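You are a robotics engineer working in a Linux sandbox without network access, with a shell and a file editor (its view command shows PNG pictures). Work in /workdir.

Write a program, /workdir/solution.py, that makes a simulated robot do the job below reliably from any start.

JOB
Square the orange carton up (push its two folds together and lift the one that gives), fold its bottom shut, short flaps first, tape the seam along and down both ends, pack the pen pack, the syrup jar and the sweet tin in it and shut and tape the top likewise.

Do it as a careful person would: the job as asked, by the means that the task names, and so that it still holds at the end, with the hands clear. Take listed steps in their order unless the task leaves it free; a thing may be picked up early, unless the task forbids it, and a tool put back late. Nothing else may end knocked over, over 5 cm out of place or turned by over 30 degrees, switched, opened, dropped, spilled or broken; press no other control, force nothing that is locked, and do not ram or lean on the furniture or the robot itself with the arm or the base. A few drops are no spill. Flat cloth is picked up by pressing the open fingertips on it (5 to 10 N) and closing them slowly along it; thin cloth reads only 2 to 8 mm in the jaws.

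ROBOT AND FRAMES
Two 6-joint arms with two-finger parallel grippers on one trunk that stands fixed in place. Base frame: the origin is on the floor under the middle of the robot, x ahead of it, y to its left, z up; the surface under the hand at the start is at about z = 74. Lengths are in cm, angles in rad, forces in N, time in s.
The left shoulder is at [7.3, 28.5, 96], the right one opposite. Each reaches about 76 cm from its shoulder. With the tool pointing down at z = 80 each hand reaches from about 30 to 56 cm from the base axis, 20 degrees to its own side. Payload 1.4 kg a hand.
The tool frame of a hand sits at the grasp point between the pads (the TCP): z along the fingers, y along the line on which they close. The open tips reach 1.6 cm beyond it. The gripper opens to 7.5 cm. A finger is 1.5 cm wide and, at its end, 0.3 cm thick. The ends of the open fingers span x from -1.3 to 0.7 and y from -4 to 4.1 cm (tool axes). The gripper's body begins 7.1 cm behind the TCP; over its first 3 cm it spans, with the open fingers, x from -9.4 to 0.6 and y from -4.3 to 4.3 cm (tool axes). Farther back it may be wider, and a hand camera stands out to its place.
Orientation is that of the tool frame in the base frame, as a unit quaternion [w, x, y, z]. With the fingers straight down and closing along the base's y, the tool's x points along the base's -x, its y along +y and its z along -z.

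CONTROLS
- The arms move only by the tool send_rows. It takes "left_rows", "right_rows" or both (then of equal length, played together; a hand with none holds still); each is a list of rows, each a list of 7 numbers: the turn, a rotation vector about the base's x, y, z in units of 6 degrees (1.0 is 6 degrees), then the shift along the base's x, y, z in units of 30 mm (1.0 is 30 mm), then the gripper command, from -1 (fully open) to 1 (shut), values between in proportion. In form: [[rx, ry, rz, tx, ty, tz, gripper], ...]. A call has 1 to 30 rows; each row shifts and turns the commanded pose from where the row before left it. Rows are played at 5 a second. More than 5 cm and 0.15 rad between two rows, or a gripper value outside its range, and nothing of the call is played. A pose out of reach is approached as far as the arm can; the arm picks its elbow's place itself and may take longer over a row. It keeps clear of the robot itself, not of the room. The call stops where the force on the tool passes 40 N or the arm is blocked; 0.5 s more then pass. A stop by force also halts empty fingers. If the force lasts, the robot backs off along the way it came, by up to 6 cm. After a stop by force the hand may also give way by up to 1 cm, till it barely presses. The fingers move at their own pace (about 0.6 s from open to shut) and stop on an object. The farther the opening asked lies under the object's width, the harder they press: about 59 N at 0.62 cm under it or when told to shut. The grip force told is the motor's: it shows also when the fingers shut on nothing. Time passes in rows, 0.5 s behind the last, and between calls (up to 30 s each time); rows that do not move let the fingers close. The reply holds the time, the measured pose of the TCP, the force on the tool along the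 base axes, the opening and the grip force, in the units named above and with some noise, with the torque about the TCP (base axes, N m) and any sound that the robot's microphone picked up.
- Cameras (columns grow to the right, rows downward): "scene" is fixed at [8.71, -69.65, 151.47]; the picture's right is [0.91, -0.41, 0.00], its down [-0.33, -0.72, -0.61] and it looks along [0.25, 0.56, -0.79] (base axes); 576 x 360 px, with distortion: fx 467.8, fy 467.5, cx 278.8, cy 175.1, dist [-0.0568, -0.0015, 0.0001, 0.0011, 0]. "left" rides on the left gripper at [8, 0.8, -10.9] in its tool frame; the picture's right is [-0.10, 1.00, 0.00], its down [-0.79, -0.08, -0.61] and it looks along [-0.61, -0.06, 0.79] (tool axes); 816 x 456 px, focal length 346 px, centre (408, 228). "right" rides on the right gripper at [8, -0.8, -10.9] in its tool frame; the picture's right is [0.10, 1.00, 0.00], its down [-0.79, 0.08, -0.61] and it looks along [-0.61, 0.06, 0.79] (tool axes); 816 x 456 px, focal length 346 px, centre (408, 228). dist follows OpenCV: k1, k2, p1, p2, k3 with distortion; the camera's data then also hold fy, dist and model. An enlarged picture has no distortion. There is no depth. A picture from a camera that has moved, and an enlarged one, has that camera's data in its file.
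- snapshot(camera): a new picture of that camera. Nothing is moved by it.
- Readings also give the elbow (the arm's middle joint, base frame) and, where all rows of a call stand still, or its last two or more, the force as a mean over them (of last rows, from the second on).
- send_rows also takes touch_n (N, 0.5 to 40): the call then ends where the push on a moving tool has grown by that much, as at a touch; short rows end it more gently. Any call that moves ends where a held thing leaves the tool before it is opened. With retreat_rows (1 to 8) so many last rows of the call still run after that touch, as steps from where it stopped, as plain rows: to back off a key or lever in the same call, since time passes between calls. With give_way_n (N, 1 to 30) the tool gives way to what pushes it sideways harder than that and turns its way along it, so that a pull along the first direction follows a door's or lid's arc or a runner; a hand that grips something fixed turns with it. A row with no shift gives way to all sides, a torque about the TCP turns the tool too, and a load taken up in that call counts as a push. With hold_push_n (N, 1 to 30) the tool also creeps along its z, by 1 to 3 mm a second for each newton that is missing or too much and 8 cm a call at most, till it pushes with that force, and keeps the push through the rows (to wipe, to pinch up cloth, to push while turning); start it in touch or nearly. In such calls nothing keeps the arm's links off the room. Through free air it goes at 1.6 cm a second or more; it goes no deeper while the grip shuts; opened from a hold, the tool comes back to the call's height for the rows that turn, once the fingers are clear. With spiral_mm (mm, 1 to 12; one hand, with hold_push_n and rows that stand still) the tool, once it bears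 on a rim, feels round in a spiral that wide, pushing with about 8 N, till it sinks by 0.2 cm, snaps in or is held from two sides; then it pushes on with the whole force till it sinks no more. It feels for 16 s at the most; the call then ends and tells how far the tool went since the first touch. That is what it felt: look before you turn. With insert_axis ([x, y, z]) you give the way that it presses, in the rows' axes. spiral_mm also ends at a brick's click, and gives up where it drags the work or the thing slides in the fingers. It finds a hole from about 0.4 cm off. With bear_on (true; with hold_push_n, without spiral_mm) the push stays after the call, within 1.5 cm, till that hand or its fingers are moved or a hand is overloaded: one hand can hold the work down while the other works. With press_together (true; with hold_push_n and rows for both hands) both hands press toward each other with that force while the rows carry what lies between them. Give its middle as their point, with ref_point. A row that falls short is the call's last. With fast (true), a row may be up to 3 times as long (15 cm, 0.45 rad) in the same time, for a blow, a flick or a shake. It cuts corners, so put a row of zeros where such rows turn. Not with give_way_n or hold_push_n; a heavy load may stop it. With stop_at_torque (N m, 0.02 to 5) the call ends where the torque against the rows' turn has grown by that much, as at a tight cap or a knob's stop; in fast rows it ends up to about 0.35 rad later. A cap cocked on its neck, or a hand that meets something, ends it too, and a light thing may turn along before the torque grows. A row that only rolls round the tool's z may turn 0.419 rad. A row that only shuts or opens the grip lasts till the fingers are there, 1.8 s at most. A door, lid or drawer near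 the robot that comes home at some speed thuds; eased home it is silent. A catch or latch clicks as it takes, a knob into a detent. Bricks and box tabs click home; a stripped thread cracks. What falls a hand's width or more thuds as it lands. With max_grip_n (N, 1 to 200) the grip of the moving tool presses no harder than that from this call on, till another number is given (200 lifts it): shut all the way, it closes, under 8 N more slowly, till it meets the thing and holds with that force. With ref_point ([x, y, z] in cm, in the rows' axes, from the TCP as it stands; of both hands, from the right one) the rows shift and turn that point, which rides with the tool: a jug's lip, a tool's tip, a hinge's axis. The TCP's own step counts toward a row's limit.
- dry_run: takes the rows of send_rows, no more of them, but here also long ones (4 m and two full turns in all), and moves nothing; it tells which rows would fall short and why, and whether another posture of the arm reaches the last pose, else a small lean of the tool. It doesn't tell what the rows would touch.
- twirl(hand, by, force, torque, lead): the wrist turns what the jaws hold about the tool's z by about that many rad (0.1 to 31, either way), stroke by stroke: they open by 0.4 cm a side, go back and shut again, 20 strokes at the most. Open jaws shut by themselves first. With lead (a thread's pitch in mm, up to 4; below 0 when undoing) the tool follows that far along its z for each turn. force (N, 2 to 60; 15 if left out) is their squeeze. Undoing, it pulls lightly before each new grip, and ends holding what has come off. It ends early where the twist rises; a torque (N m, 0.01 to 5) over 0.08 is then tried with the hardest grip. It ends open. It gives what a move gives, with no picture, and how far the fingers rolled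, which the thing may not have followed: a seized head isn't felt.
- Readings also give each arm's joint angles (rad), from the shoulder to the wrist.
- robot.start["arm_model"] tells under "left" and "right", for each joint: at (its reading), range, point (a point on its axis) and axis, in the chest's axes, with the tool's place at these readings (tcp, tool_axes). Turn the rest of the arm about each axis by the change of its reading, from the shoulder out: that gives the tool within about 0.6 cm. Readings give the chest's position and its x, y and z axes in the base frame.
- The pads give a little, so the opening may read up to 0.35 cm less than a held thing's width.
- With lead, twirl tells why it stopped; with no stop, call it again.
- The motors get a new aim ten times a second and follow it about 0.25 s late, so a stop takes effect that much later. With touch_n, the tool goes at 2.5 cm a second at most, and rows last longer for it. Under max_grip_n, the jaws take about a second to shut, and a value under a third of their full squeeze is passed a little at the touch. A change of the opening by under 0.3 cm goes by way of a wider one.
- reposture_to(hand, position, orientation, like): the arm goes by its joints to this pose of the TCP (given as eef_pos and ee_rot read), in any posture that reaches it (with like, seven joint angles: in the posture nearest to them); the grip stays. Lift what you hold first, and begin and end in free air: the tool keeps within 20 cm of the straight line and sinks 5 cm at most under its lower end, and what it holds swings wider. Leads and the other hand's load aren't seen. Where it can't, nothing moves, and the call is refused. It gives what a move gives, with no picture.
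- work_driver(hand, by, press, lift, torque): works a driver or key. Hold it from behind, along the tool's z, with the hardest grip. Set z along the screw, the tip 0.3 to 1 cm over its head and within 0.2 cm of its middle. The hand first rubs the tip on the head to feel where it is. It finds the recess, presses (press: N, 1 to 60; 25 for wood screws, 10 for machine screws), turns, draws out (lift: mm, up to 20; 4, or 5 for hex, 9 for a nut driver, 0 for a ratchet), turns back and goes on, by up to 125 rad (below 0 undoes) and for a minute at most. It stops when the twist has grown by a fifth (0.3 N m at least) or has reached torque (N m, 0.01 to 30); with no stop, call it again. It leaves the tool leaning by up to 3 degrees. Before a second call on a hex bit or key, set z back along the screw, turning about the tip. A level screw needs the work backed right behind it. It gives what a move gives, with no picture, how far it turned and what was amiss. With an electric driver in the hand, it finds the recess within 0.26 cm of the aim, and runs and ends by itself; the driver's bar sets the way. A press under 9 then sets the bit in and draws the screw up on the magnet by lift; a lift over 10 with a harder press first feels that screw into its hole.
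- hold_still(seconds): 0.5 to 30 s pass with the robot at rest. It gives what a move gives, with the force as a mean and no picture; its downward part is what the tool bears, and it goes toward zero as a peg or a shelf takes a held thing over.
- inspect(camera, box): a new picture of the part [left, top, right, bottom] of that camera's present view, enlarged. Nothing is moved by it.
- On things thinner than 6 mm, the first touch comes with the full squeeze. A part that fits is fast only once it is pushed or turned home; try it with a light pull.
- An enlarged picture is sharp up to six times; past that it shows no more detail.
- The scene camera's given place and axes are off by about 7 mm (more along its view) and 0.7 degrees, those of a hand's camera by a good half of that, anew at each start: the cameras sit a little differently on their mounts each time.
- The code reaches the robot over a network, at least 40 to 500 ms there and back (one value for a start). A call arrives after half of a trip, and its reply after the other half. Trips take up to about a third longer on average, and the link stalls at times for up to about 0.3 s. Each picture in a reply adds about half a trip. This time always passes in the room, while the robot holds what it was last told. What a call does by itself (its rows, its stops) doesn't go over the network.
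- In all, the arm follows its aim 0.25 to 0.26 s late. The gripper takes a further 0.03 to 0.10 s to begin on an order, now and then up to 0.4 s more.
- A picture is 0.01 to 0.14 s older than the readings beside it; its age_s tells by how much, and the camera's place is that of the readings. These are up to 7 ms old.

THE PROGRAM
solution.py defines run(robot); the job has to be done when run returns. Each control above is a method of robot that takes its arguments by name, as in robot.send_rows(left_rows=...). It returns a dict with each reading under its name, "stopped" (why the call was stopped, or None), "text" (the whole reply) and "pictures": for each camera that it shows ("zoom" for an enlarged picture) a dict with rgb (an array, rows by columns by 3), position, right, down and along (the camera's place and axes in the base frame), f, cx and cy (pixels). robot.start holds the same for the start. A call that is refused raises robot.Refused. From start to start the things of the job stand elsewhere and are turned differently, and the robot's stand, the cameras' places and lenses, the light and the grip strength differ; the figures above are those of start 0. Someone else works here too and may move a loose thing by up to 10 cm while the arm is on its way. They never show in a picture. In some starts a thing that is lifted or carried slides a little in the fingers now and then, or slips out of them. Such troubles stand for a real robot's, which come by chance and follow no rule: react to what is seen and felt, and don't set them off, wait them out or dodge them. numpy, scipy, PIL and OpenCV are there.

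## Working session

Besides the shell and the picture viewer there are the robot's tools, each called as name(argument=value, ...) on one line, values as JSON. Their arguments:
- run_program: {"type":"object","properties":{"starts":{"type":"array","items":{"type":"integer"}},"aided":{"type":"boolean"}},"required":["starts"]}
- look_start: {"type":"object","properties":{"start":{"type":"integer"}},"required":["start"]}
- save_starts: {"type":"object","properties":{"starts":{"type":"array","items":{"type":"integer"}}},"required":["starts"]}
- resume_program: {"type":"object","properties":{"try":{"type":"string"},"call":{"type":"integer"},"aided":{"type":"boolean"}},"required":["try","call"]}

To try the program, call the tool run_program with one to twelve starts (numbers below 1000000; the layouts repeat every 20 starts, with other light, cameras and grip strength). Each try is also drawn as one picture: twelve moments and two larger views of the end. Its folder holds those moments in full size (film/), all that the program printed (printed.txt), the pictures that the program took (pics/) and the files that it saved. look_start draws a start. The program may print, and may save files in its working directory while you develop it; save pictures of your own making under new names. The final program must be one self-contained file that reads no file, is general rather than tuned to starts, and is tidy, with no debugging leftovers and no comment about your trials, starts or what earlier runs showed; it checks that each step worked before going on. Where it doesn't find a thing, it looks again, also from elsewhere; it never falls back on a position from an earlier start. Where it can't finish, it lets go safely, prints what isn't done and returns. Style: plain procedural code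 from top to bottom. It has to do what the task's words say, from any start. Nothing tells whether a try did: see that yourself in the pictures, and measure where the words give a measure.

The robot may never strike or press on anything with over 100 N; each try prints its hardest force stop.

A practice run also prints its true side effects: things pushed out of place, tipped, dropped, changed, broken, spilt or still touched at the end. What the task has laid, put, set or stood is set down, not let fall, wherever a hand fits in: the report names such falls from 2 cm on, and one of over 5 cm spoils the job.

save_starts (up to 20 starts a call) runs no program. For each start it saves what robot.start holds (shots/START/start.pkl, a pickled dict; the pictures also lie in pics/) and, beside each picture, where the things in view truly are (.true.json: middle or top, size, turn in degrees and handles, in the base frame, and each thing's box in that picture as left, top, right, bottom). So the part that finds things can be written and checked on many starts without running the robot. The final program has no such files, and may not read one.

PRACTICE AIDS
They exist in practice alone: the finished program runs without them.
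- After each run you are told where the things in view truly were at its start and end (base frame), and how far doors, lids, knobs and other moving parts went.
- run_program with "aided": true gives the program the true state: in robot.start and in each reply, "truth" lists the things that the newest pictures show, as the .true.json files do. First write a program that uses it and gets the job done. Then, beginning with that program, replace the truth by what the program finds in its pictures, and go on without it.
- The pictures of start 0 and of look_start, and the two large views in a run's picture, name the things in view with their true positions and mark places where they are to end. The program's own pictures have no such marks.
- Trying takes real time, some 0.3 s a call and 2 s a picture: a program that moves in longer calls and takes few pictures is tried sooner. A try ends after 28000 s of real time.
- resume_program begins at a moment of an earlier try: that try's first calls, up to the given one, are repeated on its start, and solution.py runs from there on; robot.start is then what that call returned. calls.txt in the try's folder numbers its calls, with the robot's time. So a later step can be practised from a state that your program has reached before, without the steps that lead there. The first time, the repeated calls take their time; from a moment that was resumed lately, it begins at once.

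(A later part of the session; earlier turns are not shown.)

View /workdir/v/a.png

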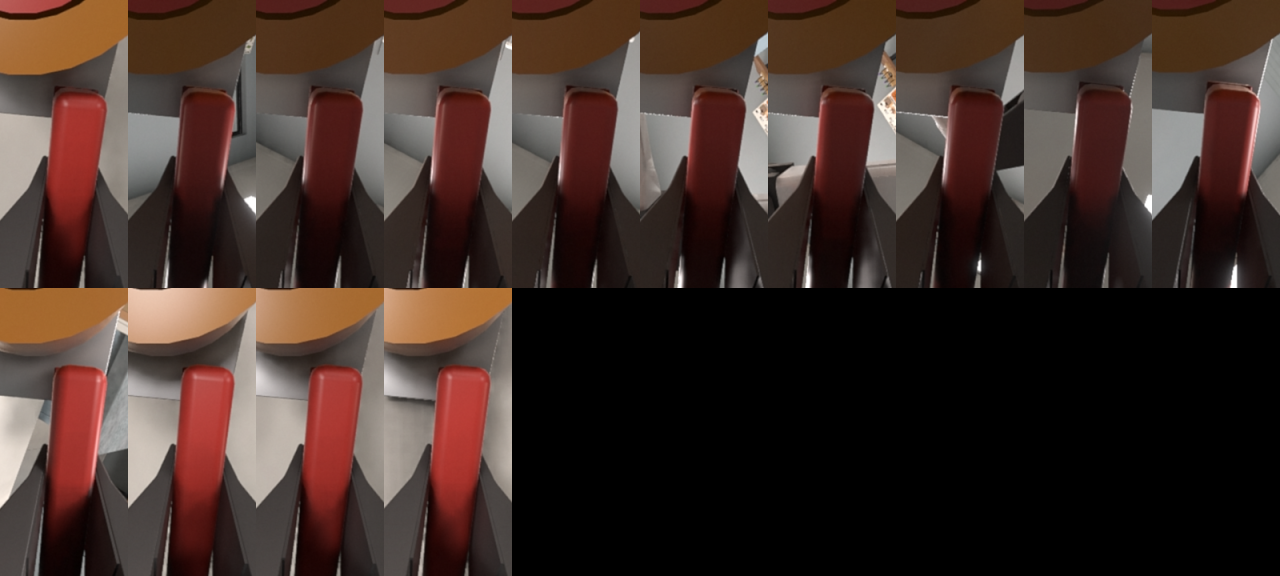

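```bash
cd /workdir && wc src/*.py dev/harness.py dev/watch.py && cat src/1_arm.py
```

```text
  372  2062 15030 src/1_arm.py
  332  2606 19564 src/2_see.py
  782  4842 36610 src/3_job.py
   64   606  4716 dev/harness.py
   19   197  1678 dev/watch.py
 1569 10313 77598 total
"""Erects a flat carton, tapes its bottom, packs three goods and tapes its top.

Lengths are in cm and forces in N; angles are in degrees, joint angles in rad. A pose is a pair (position, axes) of a TCP.
The arms are soft, so a push is made by commanding a pose as far beyond the contact as the joints will give.
"""
import itertools
import re
from contextlib import suppress

import cv2
import numpy as np
from scipy.spatial.transform import Rotation

X, Y, Z = np.eye(3)
TABLE = 74.0
HANDS = ("left", "right")
SIDE = {"left": 1, "right": -1}

LOW = np.array([-2.58, -1.536, 0.035, -1.536, 0.035, -2.059])
HIGH = np.array([2.58, 2.059, 3.054, 1.536, 3.107, 2.059])
STIFFNESS = np.array([8000, 8000, 8000, 1000, 1000, 1000])
UPPER_ARM, FOREARM, CRANK = 26.4, np.hypot(24.5, 6.0), np.arctan2(6.0, 24.5)
WRIST_TO_TCP = np.array([4.4, 0, 16.63])
TIP, OPEN = 1.6, 7.5

# Both hands and the tape gun reach every side of a carton that stands here with its seam at this heading.
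WORK_PLACE, WORK_SEAM = np.array([40.5, 1.0, 0.0]), -26.0
FLAT_PLACE = np.array([38.0, -10.0, 0.0])
# Half length, half width and height of the room that the carton takes in each posture.
BULK = {"flat": (13, 18, 1.3), "tube": (13, 9, 21.5), "inverted": (11, 8, 26.2), "on end": (10, 8, 21.5), "upright": (11, 8, 19)}
# Height of the hinges of the upper long flaps.
RIM = {"inverted": 92.65, "upright": 85.45}
# Each wall's heading from the seam, its distance from the middle and the height of its flap's hinge over the rim.
WALLS = {"far": (0, 10.6, -0.35), "near": (180, 10.6, -0.35), "left": (90, 7.8, 0), "right": (-90, 7.8, 0)}
# Length, width and height.
GOODS = {"pen pack": (13.0, 4.5, 2.2), "syrup jar": (4.8, 4.8, 3.8), "sweet tin": (5.2, 5.2, 2.8)}
# The gun's frame lies where its handle is gripped: x towards the nose, z up when it lies on the table.
GUN, GUN_LEVEL, GUN_WEIGHT = "tape gun", 76.9, 4.3
GUN_ROLL, GUN_ROLLER, GUN_MASS = np.array([9.1, 2.85, 0]), np.array([19.9, -3.0, 0]), np.array([8.0, 1.7, 0])
NO_BALLS = np.zeros((0, 4))

state = {}
carton = {}
things = {}


class Trouble(Exception):
    """A step did not work, and may be tried again."""


class Defeat(Exception):
    """The job cannot be finished."""


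# ---------------------------------------------------------------- geometry

def vec(*values):
    return np.array(values, float)


def unit(v):
    return v / np.linalg.norm(v)


def sin(degrees):
    return np.sin(np.radians(degrees))


def cos(degrees):
    return np.cos(np.radians(degrees))


def heading(degrees):
    return vec(cos(degrees), sin(degrees), 0)


def bearing(v):
    return np.degrees(np.arctan2(v[1], v[0]))


def wrap(degrees, period=360):
    return (degrees + period / 2) % period - period / 2


def spin(axis, angle):
    """The turn by an angle in rad about a unit axis."""
    x, y, z = axis
    cross = np.array([[0, -z, y], [z, 0, -x], [-y, x, 0]])
    return np.eye(3) + np.sin(angle) * cross + (1 - np.cos(angle)) * cross @ cross


def turn(axis, degrees):
    return spin(axis, np.radians(degrees))


def rotvec(axes):
    return Rotation.from_matrix(axes).as_rotvec()


def rotmat(v):
    return Rotation.from_rotvec(v).as_matrix()


def down(yaw):
    """Tool axes with the fingers down and the camera on the side away from the heading yaw."""
    return turn(Z, yaw) @ np.diag([-1.0, 1.0, -1.0])


def slant(way, lean, yaw):
    """The axes down(yaw), leant so that the fingers point towards the heading way."""
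    return turn(heading(way + 90), -lean) @ down(yaw)


def tip_at(point, axes):
    return point - axes[:, 2] * TIP, axes


def shifted(pose, shift):
    return pose[0] + shift, pose[1]


# ---------------------------------------------------------------- the arms

def other(hand):
    return HANDS[hand == "left"]


def shoulder(hand):
    return vec(6, 30 * SIDE[hand], 96)


def chain(hand, q):
    """The elbow, the end of the forearm and the pose at these joint angles."""
    swivel = spin(Z, q[0])
    elbow = shoulder(hand) + swivel @ (2 * X + spin(Y, q[1])[:, 2] * UPPER_ARM)
    forearm = elbow + swivel @ spin(Y, q[1] + q[2] - CRANK)[:, 2] * FOREARM
    wrist = swivel @ spin(Y, q[1] + q[2] + q[3])
    axes = wrist @ spin(X, q[4] - np.pi / 2) @ spin(Z, q[5])
    return elbow, forearm, (forearm + wrist[:, 2] * 7.4 + axes @ WRIST_TO_TCP, axes)


def pose_of(hand, q):
    return chain(hand, q)[2]


def joints_for(hand, pose):
    wrist = pose[0] - pose[1] @ WRIST_TO_TCP - shoulder(hand)
    swivel = np.arctan2(wrist[1], wrist[0])
    axes = spin(Z, -swivel) @ pose[1]
    pitch = (np.arctan2(axes[0, 2], axes[2, 2]) + 1) % (2 * np.pi) - 1
    out, up = np.hypot(*wrist[:2]) - 2 - 7.4 * np.sin(pitch), wrist[2] - 7.4 * np.cos(pitch)
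    stretch = (out ** 2 + up ** 2 - UPPER_ARM ** 2 - FOREARM ** 2) / (2 * UPPER_ARM * FOREARM)
    bend = np.arccos(np.clip(stretch, -1, 1))
    lift = np.arctan2(out, up) - np.arctan2(FOREARM * np.sin(bend), UPPER_ARM + FOREARM * np.cos(bend))
    return vec(swivel, lift, bend + CRANK - np.sqrt(2 * max(stretch - 1, 0)), pitch - lift - bend - CRANK,
               np.arccos(np.clip(axes[1, 2], -1, 1)), np.arctan2(axes[1, 0], axes[1, 1]))


def leeway(hand, pose):
    """How far (rad) the arm is from a joint's end or from full stretch; below 0 the pose is out of reach."""
    q = joints_for(hand, pose)
    return min((q - LOW).min(), (HIGH - q).min(), q[2] - CRANK - 0.15)


def loaded(hand, pose, *loads):
    """The pose to command so that the soft arm stands at pose while it exerts these (force, point) loads."""
    q = joints_for(hand, pose)
    position, axes = pose_of(hand, q)
    torque = np.zeros(6)
    for joint, nudge in enumerate(np.eye(6) * 1e-4):
        moved, turned = pose_of(hand, q + nudge)
        for force, point in loads:
            torque[joint] += force @ (moved - position + (turned - axes) @ axes.T @ (point - pose[0])) * 1e4
    moved, turned = pose_of(hand, np.clip(q + torque / STIFFNESS, LOW, HIGH))
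    return pose[0] + moved - position, turned @ axes.T @ pose[1]


def pushing(hand, point, axes, force):
    """A step that holds the fingertips at a point while they push with a force."""
    return {hand: loaded(hand, tip_at(point, axes), (force, point))}


def hand_balls(pose, gap):
    """Balls (x, y, z, radius) that cover the fingers, the gripper, its camera and the wrist."""
    balls = [(8, 0, -10.9, 2.2), (4, 0, -12, 1.2), (-4.4, 0, -11, 4), (-4.4, 0, -17, 5)]
    for side in (-1, 1):
        balls += [(0, side * (gap / 2 + 0.2), 1, 0.6), (-0.5, side * (gap / 2 + 0.5), -1.5, 1.1), (-1.5, side * (gap / 2 + 0.8), -4.5, 2),
                  (-0.7, side * 3, -8.4, 1.8), (-8.1, side * 3, -8.4, 1.8)]
    return placed(np.array(balls), pose)


def placed(balls, pose):
    return np.c_[pose[0] + balls[:, :3] @ pose[1].T, balls[:, 3]]


def arm_balls(hand, q):
    elbow, forearm, pose = chain(hand, q)
    links = [(*(elbow + (forearm - elbow) * k / 3), 5.5) for k in range(4)]
    return np.vstack([hand_balls(pose, state["gap"][hand]), placed(state["load"][hand], pose), links])


def ball_gaps(balls, others):
    return (np.linalg.norm(balls[:, None, :3] - others[None, :, :3], axis=2) - others[None, :, 3]).min(axis=1, initial=99) - balls[:, 3]


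def box_gaps(balls, centre, half, axes=np.eye(3)):
    beyond = np.abs((balls[:, :3] - centre) @ axes) - half
    return np.linalg.norm(np.maximum(beyond, 0), axis=1) + np.minimum(beyond.max(axis=1), 0) - balls[:, 3]


def carton_gaps(balls):
    return box_gaps(balls, carton["centre"] + Z * TABLE, BULK[carton["posture"]], turn(Z, carton["seam"]))


def clearances(balls, others):
    """How far each ball is from what lies on the table, the robot's plate and mast, the back of the table, the carton and other balls."""
    return np.array([balls[:, 2] - balls[:, 3] - TABLE - 4,
                     box_gaps(balls, vec(0, 0, 90), vec(15, 45, 2)),
                     box_gaps(balls, vec(-10, 0, 120), vec(8, 10, 40)),
                     box_gaps(balls, vec(66, -25, 86), vec(2, 38, 17), turn(Y, 36)),
                     carton_gaps(balls),
                     ball_gaps(balls, others) - 1])


# ---------------------------------------------------------------- moving

def call(control, **arguments):
    try:
        reply = getattr(state["robot"], control)(**arguments)
    except state["robot"].Refused as refusal:
        raise Trouble(f"{control} was refused: {refusal}")
    if "left_eef_pos" in reply:
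        state["reply"] = reply
    state["heard"] += str(reply.get("heard", ""))
    return reply


def measured(hand):
    w, x, y, z = state["reply"][hand + "_ee_rot"]
    return vec(*state["reply"][hand + "_eef_pos"]), Rotation.from_quat([x, y, z, w]).as_matrix()


def fingertip(hand):
    position, axes = measured(hand)
    return position + axes[:, 2] * TIP


def opening(hand):
    return state["reply"][hand + "_finger_gap"]


def between(a, b, share):
    return a[0] + (b[0] - a[0]) * share, rotmat(rotvec(b[1] @ a[1].T) * share) @ a[1]


def apart(a, b):
    """The distance and the angle (rad) between two poses."""
    return vec(np.linalg.norm(b[0] - a[0]), np.linalg.norm(rotvec(b[1] @ a[1].T)))


def play(paths, **options):
    """Sends one call of rows, each a (pose, gap), and keeps track of the commanded poses."""
    rows, before = {}, dict(state["pose"])
    for hand, path in paths.items():
        poses = [before[hand]] + [pose for pose, _ in path]
        rows[hand + "_rows"] = [np.r_[rotvec(b[1] @ a[1].T) / np.radians(6), (b[0] - a[0]) / 3, 1 - 2 * gap / OPEN].tolist()
                                for a, (b, gap) in zip(poses, path)]
    reply = call("send_rows", **rows, **options)
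    for hand, path in paths.items():
        state["pose"][hand], state["gap"][hand] = path[-1]
    short = [text for key, text in reply.items() if "out of reach" in key]
    if reply["stopped"] or short:
        for hand in paths:
            state["pose"][hand] = measured(hand)
            state["adrift"].add(hand)
        if not reply["stopped"]:
            row = int(re.search(r"\d+", short[0]).group())
            for hand, path in paths.items():
                state["pose"][hand] = between(path[row - 2][0] if row > 1 else before[hand], path[row - 1][0], 0.5)
        raise Trouble(reply["stopped"] or short[0])


def move(*steps, gaps=None, pace=2.0, **options):
    """Moves along straight lines through steps, each a dict of poses by hand, at pace cm a row.

    gaps gives by hand the opening of the fingers, or a list of openings, one for each step.
    """
    last = dict(state["pose"])
    paths = {hand: [] for hand in HANDS if any(hand in step for step in steps)}
    openings = {hand: np.broadcast_to((gaps or {}).get(hand, state["gap"][hand]), len(steps)) for hand in paths}
    for k, step in enumerate(steps):
        count = int(max((apart(last[hand], pose) / (pace, min(0.05 * pace, 0.14))).max() for hand, pose in step.items())) + 1
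        for hand, path in paths.items():
            path += [(between(last[hand], step.get(hand, last[hand]), (i + 1) / count), openings[hand][k]) for i in range(count)]
        last.update(step)
    for hand, path in paths.items():
        if min(leeway(hand, pose) for pose, _ in path) < min(leeway(hand, state["pose"][hand]), 0) - 0.03:
            raise Trouble(f"the {hand} hand cannot reach that far")
    for first in range(0, max(len(path) for path in paths.values()), 30):
        play({hand: path[first:first + 30] for hand, path in paths.items()}, **options)


def set_fingers(hand, gap, squeeze=200):
    call("send_rows", **{hand + "_rows": [[0] * 6 + [1 - 2 * gap / OPEN]] * 2}, max_grip_n=squeeze)
    state["gap"][hand] = gap


def joint_path(hand, *corners):
    """Joint angles along straight lines through the corners, a row apart; a loaded hand goes slower."""
    path, row = [], vec(4.4, 0.13) * (0.75 if len(state["load"][hand]) else 1)
    for a, b in zip(corners, corners[1:]):
        poses = [pose_of(hand, q) for q in np.linspace(a, b, 5)]
        count = 4 * max((apart(*pair) / row).max() for pair in zip(poses, poses[1:]))
        path += list(np.linspace(a, b, int(count) + 2)[1:])
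    return path


def plan(hand, joints, goal):
    """A path of joint angles that keeps clear of things: straight if it can be, else by way of the best of many detours."""
    start = joints[hand]
    others = np.vstack([arm_balls(other(hand), joints[other(hand)]), [(*shoulder(h), 3) for h in HANDS]])
    ends = [clearances(arm_balls(hand, q), others) for q in (start, goal)]

    def intrusion(path):
        total = 0
        for q in path:
            wanted = np.minimum(4, np.minimum(ends[0] + 6 * np.abs(q - start).max(), ends[1] + 6 * np.abs(q - goal).max()))
            total += ((wanted - clearances(arm_balls(hand, q), others)).max(axis=1, initial=0) ** 2).sum()
            total += 50 * (np.abs(joints_for(hand, pose_of(hand, q)) - q).max() > 0.01)
        return total

    random = np.random.default_rng(0)
    via, best = (start + goal) / 2, joint_path(hand, start, goal)
    least = intrusion(best)
    for _ in range(150):
        if least < 1:
            break
        trial = np.clip(via + random.normal(size=6) * random.uniform(0.05, 0.45), LOW + vec(0.1, 0.3, 0.5, 0.1, 0.1, 0.1), HIGH - 0.1)
        path = joint_path(hand, start, trial, goal)
        depth = intrusion(path)
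        if depth + 0.2 * len(path) < least + 0.2 * len(best):
            via, best, least = trial, path, depth
    return best


def travel(step, gaps=None):
    """Takes the hands through free air to their poses: together if they keep clear of each other, else in turn."""
    paths, joints = {}, {hand: joints_for(hand, state["pose"][hand]) for hand in HANDS}
    for hand, pose in step.items():
        if leeway(hand, pose) < -0.02:
            raise Trouble(f"the {hand} hand cannot reach that far")
        paths[hand] = plan(hand, joints, joints_for(hand, pose))
        joints[hand] = paths[hand][-1]
    rows = [{hand: path[min(k, len(path) - 1)] for hand, path in paths.items()} for k in range(max(map(len, paths.values())))]
    if len(paths) == 2:
        room = [ball_gaps(*[arm_balls(hand, q) for hand, q in row.items()]).min() for row in rows]
        if min(room) < min(8, room[0], room[-1]):
            rows = [{hand: q} for hand, path in paths.items() for q in path]
    move(*[{hand: pose_of(hand, q) for hand, q in row.items()} for row in rows], gaps=gaps, pace=4.8)


def settle(step):
    """Travels with open hands to poses away from the work; after a stop, this also puts the commanded poses right."""
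    pending = {hand: pose for hand, pose in step.items() if apart(state["pose"][hand], pose).max() > 0.01 or state["gap"][hand] < OPEN}
    if pending:
        travel(pending, gaps=dict.fromkeys(pending, OPEN))
    for hand in state["adrift"] & set(step):
        position, axes = step[hand]
        call("reposture_to", hand=hand, position=position.tolist(), orientation=np.roll(Rotation.from_matrix(axes).as_quat(), 1).tolist())
        state["adrift"].remove(hand)
```

```bash
cd /workdir && head -c 29000 src/3_job.py
```

```text
# ---------------------------------------------------------------- picking things up

def outline(name, place, yaw):
    """Balls that cover a loose thing lying at a place."""
    if name == GUN:
        balls = [(x, 0, 0, 2) for x in (-8, -4, 0)] + [(*GUN_ROLL, 6), (16, -2, 0, 3), (*GUN_ROLLER, 3)]
        return placed(np.array(balls, float), (place + Z * GUN_LEVEL, turn(Z, yaw)))
    length, width, height = GOODS[name]
    balls = [(x * (length - width) / 2, 0, height - 2, width / 2 + 0.3) for x in (-1, 0, 1)]
    return placed(np.array(balls), (place + Z * TABLE, turn(Z, yaw)))


def neighbours(name):
    return np.vstack([NO_BALLS] + [outline(other, *things[other]) for other in things if other != name])


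def grip_pose(name, place, yaw, lean, roll=0):
    """The pose that grips a thing on the table across the heading yaw, leant forwards by lean and sideways by roll."""
    axes = turn(heading(yaw), roll) @ slant(yaw, lean, yaw)
    if name == GUN:
        return place + Z * GUN_LEVEL, axes
    height = max(GOODS[name][2] - 1.4, 1.3) + 1.2 * abs(sin(roll))
    return place + Z * (TABLE + height) - axes[:, 2] * 1.0, axes


def grip_merit(hand, name, pose):
    """Above 0 if the hand can come down to this pose and clears the robot and the other things; more is better, up to 1."""
    reach = min(leeway(hand, pose), leeway(hand, shifted(pose, Z * 7))) * 6
    if reach < 0:
        return reach - 3
    balls = hand_balls(pose, OPEN)
    return min(1, reach, ball_gaps(balls, neighbours(name)).min() + 0.3, 2 * box_gaps(balls, vec(0, 0, 82), vec(15, 45, 10)).min() - 4.6,
               1 if carton["posture"] == "flat" else (carton_gaps(balls).min() - 1) / 3)


def grip_yaws(hand, name, place, yaw):
    """The headings across which a thing can be gripped."""
    if name in (GUN, "pen pack"):
        return [yaw, yaw + 180]
    return bearing(place - shoulder(hand)) + vec(*sorted(range(-100, 101, 10), key=abs))


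def best_grip(hand, name, place, yaw, lean, roll=0):
    """The merit and the heading of the best grip at this lean."""
    merits = [(grip_merit(hand, name, grip_pose(name, place, way, lean, roll)), way) for way in grip_yaws(hand, name, place, yaw)]
    return max(merits, key=lambda pair: pair[0])


def take(hand, name, choose):
    """Grips a thing where it is seen from close by; choose(place, yaw) gives the pose that grips it."""
    for _ in range(5):
        pose = choose(*things[name])
        travel({hand: shifted(pose, Z * 6.5)}, gaps={hand: OPEN})
        place, yaw = things[name]
        if not look_closely(hand, name):
            find(name)
        elif np.linalg.norm(things[name][0] - place) < 1.2 and abs(wrap(things[name][1] - yaw, 180)) < 12:
            break
    else:
        raise Trouble(f"the {name} is not where it was seen")
    swivel = turn(Z, wrap(things[name][1] - yaw, 180))
    pose = things[name][0] + swivel @ (pose[0] - place), swivel @ pose[1]
    move({hand: shifted(pose, Z * 3.5)}, {hand: shifted(pose, Z * 1.5)}, pace=1.5)
    lag = np.clip(state["pose"][hand][0] - measured(hand)[0], -0.6, 0.6)
    move({hand: shifted(pose, lag)}, pace=1)
    set_fingers(hand, 0, 200 if name == GUN else 30)
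    print("grip", name, opening(hand))
    if not 1.7 < opening(hand) < (2.8 if name == GUN else 6):
        raise Trouble(f"the fingers missed the {name}")
    if name == GUN:
        state.setdefault("gun home", things[GUN])
    balls, state["origin"] = outline(name, *things[name]), (name, pose)
    state["load"][hand] = np.c_[(balls[:, :3] - pose[0]) @ pose[1], balls[:, 3]]
    return pose


def let_go(hand, gap=OPEN):
    set_fingers(hand, gap)
    state["load"][hand] = NO_BALLS


def carrying(hand, name, pose):
    """A step to a pose that allows for the weight of the gun, if that is what the hand holds."""
    if name != GUN:
        return {hand: pose}
    return {hand: loaded(hand, pose, (Z * GUN_WEIGHT, placed(state["load"][hand], pose)[2:5, :3].mean(axis=0)))}


def lower(hand, name, pose):
    """Sets a held thing down on the table, lets it go and lifts the hand."""
    travel(carrying(hand, name, shifted(pose, Z * 6)))
    move(carrying(hand, name, shifted(pose, Z)), {hand: shifted(pose, Z * -0.5)}, pace=1)
    let_go(hand)
    move({hand: shifted(pose, Z * 7)})


def shift_grip(hand, name, place, yaw, goal):
    """The merit of the best way to move a thing to goal, and the poses in which it is picked up and set down."""
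    best = (-99, None, None)
    for roll, lean in itertools.product((0, 6, -6, 12, -12), sorted(range(-42, 50, 7), key=abs)):
        ease = 1 - abs(lean) / 150 - abs(roll) / 20
        if ease <= best[0]:
            continue
        if name == GUN:
            ways = [(yaw + flip, goal[1] + flip) for flip in (0, 180)]
        else:
            ways = [(best_grip(hand, name, place, yaw, lean, roll)[1], best_grip(hand, name, *goal, lean)[1])]
        for here, there in ways:
            poses = grip_pose(name, place, here, lean, roll), grip_pose(name, goal[0], there, lean)
            merit = min(grip_merit(hand, name, pose) for pose in poses)
            best = max(best, (min(merit, merit * ease), *poses), key=lambda choice: choice[0])
    return best


def shift(hand, name, goal):
    """Picks a thing up and sets it down at goal, a (place, yaw)."""
    poses = []

    def choose(place, yaw):
        poses[:] = shift_grip(hand, name, place, yaw, goal)[1:]
        return poses[0]

    pose = take(hand, name, choose)
    move(carrying(hand, name, pose), carrying(hand, name, shifted(pose, Z * 6)))
    lower(hand, name, poses[1])
    things[name] = goal


def drag(touches, start, end, height):
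    """Slides a flat thing over the table under the fingertips, from one (place, yaw) to another.

    touches gives for each hand how far to the left of the thing's middle it presses, and its axes.
    """
    def point(share, offset):
        place, yaw = (a + (b - a) * share for a, b in zip(start, end))
        return place + heading(yaw + 90) * offset + Z * (TABLE + height)

    def step(share, rise, press, pull=0):
        return {hand: pushing(hand, point(share, offset) + Z * rise, axes, unit(point(1, offset) - point(0, offset) + Y * 1e-3) * pull - Z * press)[hand]
                for hand, (offset, axes) in touches.items()}

    travel(step(0, 5, 0), gaps=dict.fromkeys(touches, 1.5))
    move(step(0, 0, 0), step(0, 0, 5), pace=1)
    move(*[step(share, 0, 5, 2.5) for share in np.linspace(0, 1, 9)], step(1, 0, 3), step(1, 0, 0), step(1, 5, 0), pace=1.2)


# ---------------------------------------------------------------- making room

# For each good: how far the hand leans when it packs it, and where it goes along and across the carton.
PACKING = {"sweet tin": (40, 6.6, 3.6), "pen pack": (8.5, 1.5, -3.8), "syrup jar": (6, 0.8, 3.4)}


def work_gap(balls):
    return box_gaps(balls, WORK_PLACE + Z * TABLE, BULK["upright"], turn(Z, WORK_SEAM)).min()


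def packing_grip(name, place, yaw):
    """The merit and the pose of the best grip for packing a good, with the carton standing at the work place."""
    poses = [grip_pose(name, place, way, PACKING[name][0]) for way in grip_yaws("left", name, place, yaw)]
    return max(((min(grip_merit("left", name, pose), work_gap(hand_balls(pose, OPEN)) / 2 - 1), pose) for pose in poses), key=lambda pair: pair[0])


def parking_merit(name, place, yaw):
    """Above 0 if a good that lies here is clear of the work and of the others, and can be picked up for packing."""
    balls = outline(name, place, yaw)
    room = min(work_gap(balls) - 3.5,
               box_gaps(balls, vec(37, -10, TABLE), vec(17, 18, 9)).min() - 3,
               box_gaps(balls, vec(39, 10, TABLE), vec(6, 4, 9)).min() - 1,
               ball_gaps(balls, neighbours(name)).min() - 0.5)
    return min(room / 2, packing_grip(name, place, yaw)[0])


def parking_place(name):
    """The best free (place, yaw) on the left of the work, and its merit."""
    limit = max([20.5] + [things[good][0][1] for good in GOODS])
    yaws = (0, -30, -60) if name == "pen pack" else (0,)
    goals = [(vec(x, y, 0), yaw) for x in np.arange(27.5 + GOODS[name][0] / 2, 59, 2) for y in np.arange(limit, 12, -2) for yaw in yaws]
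    merits = [parking_merit(name, *goal) - 0.005 * abs(goal[0][0] - 31 - PACKING[name][0] * 1.1) for goal in goals]
    return goals[np.argmax(merits)], max(merits)


def pull_closer(name, goal):
    """Drags a good that cannot be gripped where it lies some way towards where it can."""
    place, yaw = things[name]

    def merit(shift):
        room = min(ball_gaps(outline(name, place + shift * share, yaw), neighbours(name)).min() for share in (0.5, 1))
        return min(shift_grip("left", name, place + shift, yaw, goal)[0], 0.5) + 2 * min(room, 0) - np.linalg.norm(shift) / 100

    end = place + max((heading(way) * distance for way in range(0, 181, 30) for distance in (7, 13)), key=merit)
    way = bearing(place - shoulder("left"))
    axes = max((slant(way, lean, way) for lean in range(10, 51, 10)), key=lambda axes: min(leeway("left", tip_at(place + Z * TABLE, axes)), 0.3))
    drag({"left": (0, axes)}, (place, yaw), (end, yaw), GOODS[name][2])
    find(*GOODS)


def park_next_good():
    """Moves one of the goods that are in the way: the one for which that is easiest."""
    choices = []
    for name in GOODS:
        if parking_merit(name, *things[name]) < 0:
            goal, merit = parking_place(name)
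            choices.append((min(merit, shift_grip("left", name, *things[name], goal)[0], 0.3), name, goal))
    _, name, goal = max(choices, key=lambda choice: choice[0])
    if shift_grip("left", name, *things[name], goal)[0] < -1.5:
        pull_closer(name, goal)
    else:
        shift("left", name, goal)


def goods_parked():
    return all(parking_merit(name, *things[name]) >= 0 for name in GOODS)


def flat_in_place():
    return np.linalg.norm(carton["centre"] - FLAT_PLACE) < 2.5 and abs(carton["seam"]) < 7


def place_flat():
    """Slides the flat carton towards its place: with both hands, which can also turn it, once it is in reach of both."""
    start = (carton["centre"], carton["seam"])
    if leeway("left", tip_at(spot(0, 11, TABLE), slant(-60, 30, 0))) > 0.2:
        drag({"left": (11, slant(-60, 30, 0)), "right": (-11, slant(60, 20, 0))}, start, (FLAT_PLACE, 0), 1.2)
    else:
        drag({"right": (0, slant(30, 10, 0))}, start, (FLAT_PLACE, carton["seam"]), 1.2)
    locate_carton()


# ---------------------------------------------------------------- squaring and turning the carton

def tool(way, lean, yaw):
    """slant() with its headings given from the carton's seam."""
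    return slant(carton["seam"] + way, lean, carton["seam"] + yaw)


def square_up():
    """Pushes the left fold against the right hand, lifts it as it gives, and bends the walls over so that they spring back square."""
    across, table = heading(carton["seam"] + 90), dict.fromkeys(HANDS, TABLE)

    def stop(force, rise=0, slide=0, lean=40):
        weight = 3 + 0.4 * force if rise == 0 else 0
        return pushing("right", spot(0, slide - 19, table["right"] + rise), tool(90, lean, 0), across * 0.6 * force - Z * weight)

    def poke(out, height, force=0, weight=0):
        return pushing("left", spot(0, 18 + out, height), tool(-90, 40, 0), across * -force - Z * weight)

    def span():
        return np.linalg.norm(fingertip("left") - fingertip("right"))

    travel({**stop(0, 4), **poke(2, TABLE + 4)}, gaps={"left": 0, "right": 0.75})
    move({**stop(0, 1), **poke(2, TABLE + 1)}, {**stop(0, -1.7), **poke(2, TABLE - 1.7)}, pace=1)
    table = {hand: fingertip(hand)[2] + 0.1 for hand in HANDS}
    height = table["left"] + 0.2
    for out in (2, 1.5, 1, 0.5, 0):
        move({**stop(0), **poke(out, height)}, pace=1)
        height += 0.8 * (table["left"] + 0.08 - fingertip("left")[2])
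    move({**stop(0), **poke(-0.7, height)}, {**stop(2), **poke(-0.9, height, 2)}, pace=0.5)
    # The folds give only if they are pushed at the height of their hinges, which is where a fingertip that rests on the table meets them.
    out = (fingertip("left") - carton["centre"]) @ across - 18
    for back in (0, 0.4, 0.8, 1.2):
        move({**stop(0), **poke(out + back, table["left"], 0, 5)}, pace=0.5)
        print("down", back, fingertip("left")[2] - table["left"], span())
        if fingertip("left")[2] < table["left"] + 0.08:
            break
    out = (fingertip("left") - carton["centre"]) @ across - 18
    move(*[{**stop(force), **poke(out, table["left"], force, weight)} for force, weight in ((3, 2), (6, 1))], pace=0.5)
    hinge, width = (fingertip("left") - carton["centre"]) @ across - 21, span()
    print("pushed", fingertip("left")[2] - table["left"], span())
    if width < 35.5:
        raise Trouble("a fingertip rode over the carton's fold")

    def fold(angle, force, slide=0, radius=21):
        point = spot(0, slide + hinge + radius * cos(angle), TABLE + 0.6 + radius * sin(angle))
        return pushing("left", point, tool(-90 + angle / 8, 40 + angle / 20, 0), unit(spot(0, slide - 19, TABLE) - point) * force)

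    for most in (15, 20, 25):
        move(*[{**stop(force), **fold(angle, force)} for angle, force in ((10, 7), (10, 11), (10, most), (10, most), (20, 14), (30, 10))], pace=0.6)
        print("lifted", most, width - span(), fingertip("left")[2] - table["left"])
        if span() < width - 0.7:
            break
    else:
        move(*[{**stop(force), **fold(angle, force)} for angle, force in ((10, 6), (0, 3), (0, 0))], pace=0.6)
        raise Trouble("the folds did not give")
    if span() < 33.5:
        raise Trouble("the fold slipped off the fingertips")
    move(*[{**stop(force), **fold(angle, force)} for angle, force in ((45, 8), (60, 6), (75, 4))], {**stop(2, 2.2), **fold(75, 3)}, pace=0.8)
    move({**stop(3, 2.2, 14, 50), **fold(75, 3, 14)}, {**stop(3, 2.2, 13.6, 55), **fold(90, 4, 14)}, {**stop(2, 2.2, 13, 55), **fold(110, 4, 14)}, pace=1)
    move(stop(0, 5, 6, 50), stop(0, 12, 0, 45))
    move(*[fold(angle, 3, 14) for angle in [122] + [137] * 15 + [125, 110, 95]], fold(80, 0, 14), fold(70, 0, 14, 24), pace=1)
    carton.update(posture="tube", centre=spot(0, hinge + 9, 0), shear=0)
    locate_carton("flat", "tube")


def clamp(middle, seam, shear, roll, spread, force):
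    """A step that presses the long walls between the edges of the pads: the open right hand steers, the shut left hand turns along."""
    across, aim = heading(seam + 90), max(seam, -15)
    reach = heading(seam + 90 - shear) * 7.6 + across * spread
    axes = {"left": turn(heading(aim + 90), roll / 2 - 24) @ slant(aim - 90, 58, aim - 90),
            "right": turn(Z, state["skew"]) @ turn(across, roll) @ slant(seam + 90, 58, seam + 90)}
    return {hand: loaded(hand, (middle + reach * side - axes[hand] @ vec(-0.5, 0, TIP), axes[hand]), (unit(reach) * -side * force, middle + reach * side))
            for hand, side in SIDE.items()}


def carry(posture):
    """Lifts the carton between both hands and stands it square at the work place, with a quarter turn if its posture is to change."""
    half = {"tube": 10.85, "inverted": 13.1, "on end": 10.85, "upright": 9.5}
    turning = posture != carton["posture"]
    before = 9.5 if posture == "on end" else half[carton["posture"]]
    start, seam, shear = carton["centre"], carton["seam"], carton["shear"] * (not turning)

    def hold(share, rise, spread=0, force=6):
        angle = 90 * share * turning
        middle = start + (WORK_PLACE - start) * share + Z * (TABLE + rise + before * cos(angle) + half[posture] * sin(angle))
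        return clamp(middle, seam + (WORK_SEAM - seam) * share, shear * (1 - share), angle - 32 * turning, spread, force)

    travel(hold(0, 0, 4.3, 0), gaps={"left": 0, "right": 6.5})
    move(hold(0, 0, 0.3, 0), hold(0, 0), pace=1)
    print("clamp", np.linalg.norm(fingertip("left") - fingertip("right")))
    if abs(np.linalg.norm(fingertip("left") - fingertip("right")) - 15.5) > 1.7:
        raise Trouble("the hands did not close on the carton")
    move(*[hold(share, 2.5) for share in np.linspace(0, 1, 11 if turning else 5)], pace=1.2)
    print("held", np.linalg.norm(fingertip("left") - fingertip("right")))
    move(hold(1, -0.4), hold(1, -0.4, 0.3, 0), hold(1, 0, 4.3, 0), pace=0.8)
    candidates = {carton["posture"], posture}
    carton.update(posture=posture, centre=WORK_PLACE, seam=WORK_SEAM, shear=0)
    if turning and posture == "upright":
        carton.update(dict.fromkeys(WALLS, 0))
    locate_carton(*candidates)
    if not turning:
        state["skew"] = np.clip(state["skew"] + 0.7 * (WORK_SEAM - carton["seam"]), -8, 8)


def in_place():
    off = carton["centre"] - WORK_PLACE
    return np.linalg.norm(off) < 2.5 and off[0] > -1.7 and abs(carton["seam"] - WORK_SEAM) < 8 and abs(carton["shear"] - 1) < 7


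# ---------------------------------------------------------------- folding the flaps

# For each flap: the hand that folds it, and that hand's attitudes, as tool() takes them, while the flap stands and once it lies.
FOLDING = {"near": ("left", vec(-50, 24, -90), vec(-65, 22, -90)), "far": ("right", vec(82, 50, 78), vec(88, 29, 88)),
           "left": ("left", vec(-55, 48, 10), vec(-55, 48, 10)), "right": ("right", vec(90, 42, 90), vec(90, 42, 90))}
# For each flap: where the other hand steadies the carton meanwhile (along, across, over the rim), from where it comes, and its attitude.
STEADYING = {"near": (vec(10.6, 0, 4.6), vec(0, 0, 5.5), (90, 48, 90)), "far": (vec(-6, 8.4, 4.5), vec(0, 0, 5.5), (-15, 32, 0)),
             "left": (vec(0, -8.2, -1.8), vec(0, -3.5, 0), (90, 42, 90)), "right": (vec(0, 8.2, -1.8), vec(0, 3.5, 0), (-55, 48, 10))}
SHORT_FLAPS = ("near", "far")


def flap_point(wall, angle, radius):
    """A point on the middle line of a flap that is folded in by an angle, and the way in which it folds on."""
    way, distance, drop = WALLS[wall]
    out = heading(carton["seam"] + way)
    hinge = spot(*state["offset"], RIM[carton["posture"]] + drop) + out * distance
    return hinge + (Z * cos(angle) - out * sin(angle)) * radius, -out * cos(angle) - Z * sin(angle)


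def on_flap(wall, angle, radius, force=0):
    """A step that puts the fingers on the outside of a flap. Fingers that lean along the far flap meet its edge beside their tips."""
    hand, standing, lying = FOLDING[wall]
    point, inward = flap_point(wall, angle, radius)
    share = np.clip(angle / 50, 0, 1)
    aside = heading(carton["seam"] + 90) * (2.5 - 2 * share) * (wall == "far")
    axes = tool(*standing + (lying - standing) * share)
    return {hand: loaded(hand, tip_at(point + aside + axes[:, 1] * OPEN / 2 * (wall == "near"), axes), (inward * force, point))}


def steadying(wall, push=0, twist=0, away=0):
    """A step in which the other hand bears the push on a flap: it grips a standing flap, or leans on the wall opposite."""
    hand = other(FOLDING[wall][0])
    place, approach, attitude = STEADYING[wall]
    point = spot(*place + approach * away + Z * RIM[carton["posture"]])
    hinge, inward = flap_point(wall, 0, 0)
    return {hand: loaded(hand, tip_at(point, turn(Z, twist) @ tool(*attitude)), (inward * -push, hinge if wall in SHORT_FLAPS else point))}


def fold_flap(wall):
    """Folds a flap flat, from where it springs half way back. The push follows the flap, and grows only while the flap lags.

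    A short flap binds between the long ones unless the carton is square, so the carton is worked to and fro when it does.
    """
    hand = FOLDING[wall][0]
    hinge, inward = flap_point(wall, 0, 0)
    move(on_flap(wall, -35, 6.3), {**steadying(wall), **on_flap(wall, -8, 5)})
    angle, radius, force, twist = -8, 5, 1, 0
    for _ in range(26):
        move({**steadying(wall, force * cos(angle), twist), **on_flap(wall, angle + 11, radius, force)}, pace=1)
        tip = fingertip(hand) - hinge - inward * OPEN / 2 * (wall == "near")
        gain = bearing((tip[2], tip @ inward)) - angle
        angle, radius = angle + gain, np.clip(radius + 0.6 * (5 - np.hypot(tip[2], tip @ inward)), 3.5, 6.2)
        force = np.clip(force + 0.2 * (11 - gain), 0, 10)
        twist = -np.copysign(min(abs(twist) + 3, 9), twist) if wall in SHORT_FLAPS and gain < 4 and angle > 30 else twist / 2
        DEV.setdefault("fold", []).append(f"{angle:.0f}/{force:.0f}" + "t" * int(abs(twist) > 2))
        if angle > 82:
            break
    print("folded", *DEV.pop("fold"))
    if wall not in SHORT_FLAPS and angle > 70:
        move(*[{**steadying(wall), **on_flap(wall, 92, 5.3, 8)}] * 15)
    move({**steadying(wall), **on_flap(wall, angle / 2, 5.5)}, on_flap(wall, angle / 2 - 22, 6), on_flap(wall, angle / 2 - 22, 10.5))
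    if angle < 75:
        # The far flap folds only if the near one lies flat and braces the carton.
        carton["near"] *= wall != "far"
        raise Trouble(f"the {wall} flap stuck")
    carton[wall] = 48


def crease(wall):
    """Pinches a short flap against the inside of its wall, so that it springs back no farther than flat."""
    hand = FOLDING[wall][0]
    end, side = (1 if wall == "far" else -1), SIDE[hand]
    across = heading(carton["seam"] + 90)

    def inner_finger(inward, rise, force=0, gap=OPEN):
        lean = 1.6 * max(rise - 1, 0)
        axes = turn(across, -10 if wall == "far" else 3 - lean) @ tool(-90 * side, 22 + lean, -90 * side)
        point = flap_point(wall, 90, inward)[0] + across * 1.4 * side + Z * rise
        return {hand: loaded(hand, tip_at(point + axes[:, 1] * side * end * gap / 2, axes), (Z * -force, point))}

    travel(inner_finger(3.5, 9.5), gaps={hand: OPEN})
    along, _, view = sighted(hand, 10.6 * end)
    state["offset"] = along, flap_edge(view, end)
    move(*[inner_finger(*at) for at in ((3.5, 5.5), (3.8, 3.3, 1), (4.5, 1.8, 4), (4.7, 0, 5), (4.4, -2, 5), (4, -3.2, 5))], pace=1)
    depth = flap_point(wall, 0, 0)[0][2] - fingertip(hand)[2]
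    if depth < 1.2:
        raise Trouble(f"the fingers did not get down behind the {wall} flap")
    gaps = list(np.linspace(OPEN, 0.6, 12)) + [0.6] * 4
    try:
        move(*[inner_finger(min(gap - 0.3, 4), -3.2, 3, gap) for gap in gaps], gaps={hand: gaps}, max_grip_n=25)
    except Trouble as trouble:
        if "left the tool" not in str(trouble):
            raise
        move(*[inner_finger(0.3, -3.2, 3, 0.6)] * 6, gaps={hand: 0.6})
    pinched, squeeze = opening(hand), state["reply"][hand + "_gripper_force"]
    print("pinched", depth, pinched, squeeze)
    if pinched > 1.9:
        call("hold_still", seconds=10)
    gaps = np.linspace(1, OPEN, 7)
    move(*[inner_finger(min(gap - 0.3, 3.8), -2.7, 1, gap) for gap in gaps], gaps={hand: gaps}, max_grip_n=200)
    move(inner_finger(4.5, 0), inner_finger(4.5, 3), inner_finger(4, 9.5))
    if not (0.5 < pinched < 3 and squeeze > 3):
        raise Trouble(f"the fingers did not pinch the {wall} flap")
    carton[wall] = 90


def shut_flap(wall):
    hand = FOLDING[wall][0]
    helper = other(hand)
    state["offset"] = 0, 0
    travel({**steadying(wall, away=1), **on_flap(wall, -19, 11)}, gaps={hand: OPEN * (wall != "left"), helper: OPEN * (wall != "right")})
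    if wall in SHORT_FLAPS:
        move(steadying(wall))
        set_fingers(helper, 0, 45)
        if not 0.12 < opening(helper) < 0.6:
            raise Trouble("the steadying hand missed its flap")
        state["offset"] = sighted(hand, 10.6 * cos(WALLS[wall][0]))[0], 0
    if wall == "far":
        set_fingers(hand, 0)
    fold_flap(wall)
    if wall in SHORT_FLAPS:
        crease(wall)
        move(*[steadying(wall, twist=twist) for twist in (5, -5, 0)], pace=1)
        set_fingers(helper, OPEN)
    move(steadying(wall, away=1))
    locate_carton()


# ---------------------------------------------------------------- taping

# Where the gun is laid so that the right hand can grip it either way round.
GUN_STAND = (vec(35, -50, 0), 50)
GUN_GRIP = turn(Y, -15) @ down(180)


def taping_grip(place, yaw):
    return place + Z * GUN_LEVEL, turn(Z, yaw) @ GUN_GRIP


def roller(along, rise, tilt, push=0, press=0):
    """A step that holds the gun's roller over the seam, its handle tilted towards the robot; it pushes along the seam and presses down."""
    axes = turn(Z, carton["seam"]) @ turn(Y, -tilt) @ np.column_stack([-Z, X, -Y])
    point = spot(*state["trim"] + (along, 0, RIM[carton["posture"]] + 0.45 + rise))
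    grip = point - axes @ state["roller"]
    force = heading(carton["seam"]) * push - Z * press
    return {"right": loaded("right", (grip, axes @ GUN_GRIP), (Z * GUN_WEIGHT, grip + axes @ GUN_MASS), (force, point))}


def roller_now():
    """Where the readings put the roller: along the seam, across it and over the carton's top."""
    position, axes = measured("right")
    return (position + axes @ GUN_GRIP.T @ state["roller"] - spot(0, 0, RIM[carton["posture"]] + 0.45)) @ turn(Z, carton["seam"])


def roll(along, rise, tilt, push=0, press=0):
    """Moves the roller and trims the steps that follow back over the seam. Returns how far it is from where it was sent."""
    move(roller(along, rise, tilt, push, press), pace=0.7 if push or press else 1.2)
    miss = roller_now() - (along, 0, rise)
    state["trim"][1] = np.clip(state["trim"][1] - 0.6 * miss[1] * (abs(miss[1]) < 1.6), -2.5, 2.5)
    return miss


def bear_on(along, rise, tilt, push=0, press=0):
    """Brings the roller to bear on a wall or on the top, and trims the steps that follow to where it meets it."""
    roll(along, rise, tilt)
    axis = 2 if press else 0
    for _ in range(2):
        state["trim"][axis] = np.clip(roll(along, rise, tilt, push, press)[axis], -2.5, 2.5)


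def start_strip():
    """Sticks the end of the tape low on the far wall, feeling sideways until it is heard to rip off the roll, and rolls it up the wall."""
    roll(13.5, 0.8, 8)
    across, rise = roller_seen(aligned(look("left"))) - roller_now()[1:]
    print("roller", -across, rise, DEV["share"])
    state["heard"] = ""
    move(roller(14.5, 0, 8))
    for aside in (0, 0.8, -0.8, 1.6, -1.6, 0):
        state["roller"] = GUN_ROLLER - (rise, 0, across + aside)
        roll(14, -5.3, 8)
        bear_on(11.7, -5.3, 8, -6.5 - abs(aside))
        if "rip" in state["heard"]:
            break
    for rise in (-3, -0.7):
        roll(11.7, rise, 8, -6.5)
    print("far wall", aside, state["heard"].count("rip"), state["trim"])
    move(roller(11.7, -0.7, 8, -1), roller(11.9, 2.9, 8), roller(9.2, 2.9, 8), pace=1)


def end_strip():
    """Rolls on until the roller drops over the near edge, then down the near wall, and draws the gun away so that it cuts the tape."""
    for along in np.arange(-7, -15, -1):
        if roll(along, 0.8, 48, 0, 5.5)[2] < state["trim"][2] - 1:
            break
    print("top end", along, state["heard"].count("rip"), state["trim"])
    move(roller(along, -2, 48), pace=1)
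    state["trim"][0] = np.clip(roller_now()[0] + 12.2, -1.5, 1.5)
    bear_on(-11.2, -1.5, 48, 6)
    for rise in (-4, -7):
        roll(-11.2, rise, 48, 6)
    print("near end", state["heard"].count("rip"), state["trim"], state["heard"].count("snap"))
    move(roller(-11.2, -7, 48), roller(-14.5, -6, 35), roller(-17, -5, 15), roller(-17, 8, 12))


def hold_long_flaps():
    top = RIM[carton["posture"]]
    profile = ((7, 0, 7.5), (5, 0, 7.5), (4, 2, 7.5), (3.5, 5, 6.8), (3, 8, 6.2), (2, 10, 5.5), (1, 12, 5), (0.3, 14, 5), (0.3, 18, 5))
    travel({"left": tip_at(spot(-5, 0, top + 9.5), tool(0, 36, 0))}, gaps={"left": OPEN})
    middle = spot(-5, 3.75 * (sin(carton["right"]) - sin(carton["left"])) + sighted("left", -5)[1], top)
    move(*[pushing("left", middle + Z * rise, tool(0, 30, 0), Z * -force) for rise, force, _ in profile],
         gaps={"left": [gap for _, _, gap in profile]})
    if abs(fingertip("left")[2] - top - 0.4) > 1.2:
        raise Trouble("the long flaps do not lie flat")


def tape():
    """Holds the long flaps shut and rolls one strip up the far wall, along the seam and down the near wall."""
    top = RIM[carton["posture"]] + 0.45
    pose = take("right", GUN, taping_grip)
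    state.update(roller=GUN_ROLLER, trim=np.zeros(3))
    hold_long_flaps()
    move(carrying("right", GUN, pose), carrying("right", GUN, shifted(pose, Z * 10)))
    travel(roller(15, 5, 8))
    start_strip()
    bear_on(9.2, 0.8, 8, press=6)
    roll(6, 0.8, 8, press=6)
    move(*[{"left": tip_at(spot(along, across, top + rise), tool(0, 30, 0))} for along, across, rise in ((-5, 0, 0), (-5.5, 1, 2), (-7, 8, 2.5))])
    move(*[pushing("left", spot(1, across, top + rise), tool(-60, 50, 15), Z * -force) for across, rise, force in ((8, 3, 0), (5.7, 1.5, 0), (5.7, 0, 0), (5.7, 0, 24))],
         gaps={"left": 0})
    for along, tilt in ((2.5, 9), (-1, 11), (-5, 15)):
        roll(along, 0.8, tilt, -0.5, 6)
    move(roller(-5, 0.8, 15, 0, 2), roller(-5, 1, 48, 0, 1), pace=1.5)
    bear_on(-5, 0.8, 48, press=5.5)
    end_strip()
    move({"left": tip_at(spot(1, 5.7, top), tool(-60, 50, 15))}, {"left": tip_at(spot(1, 11, top + 4), tool(-60, 50, 15)
```

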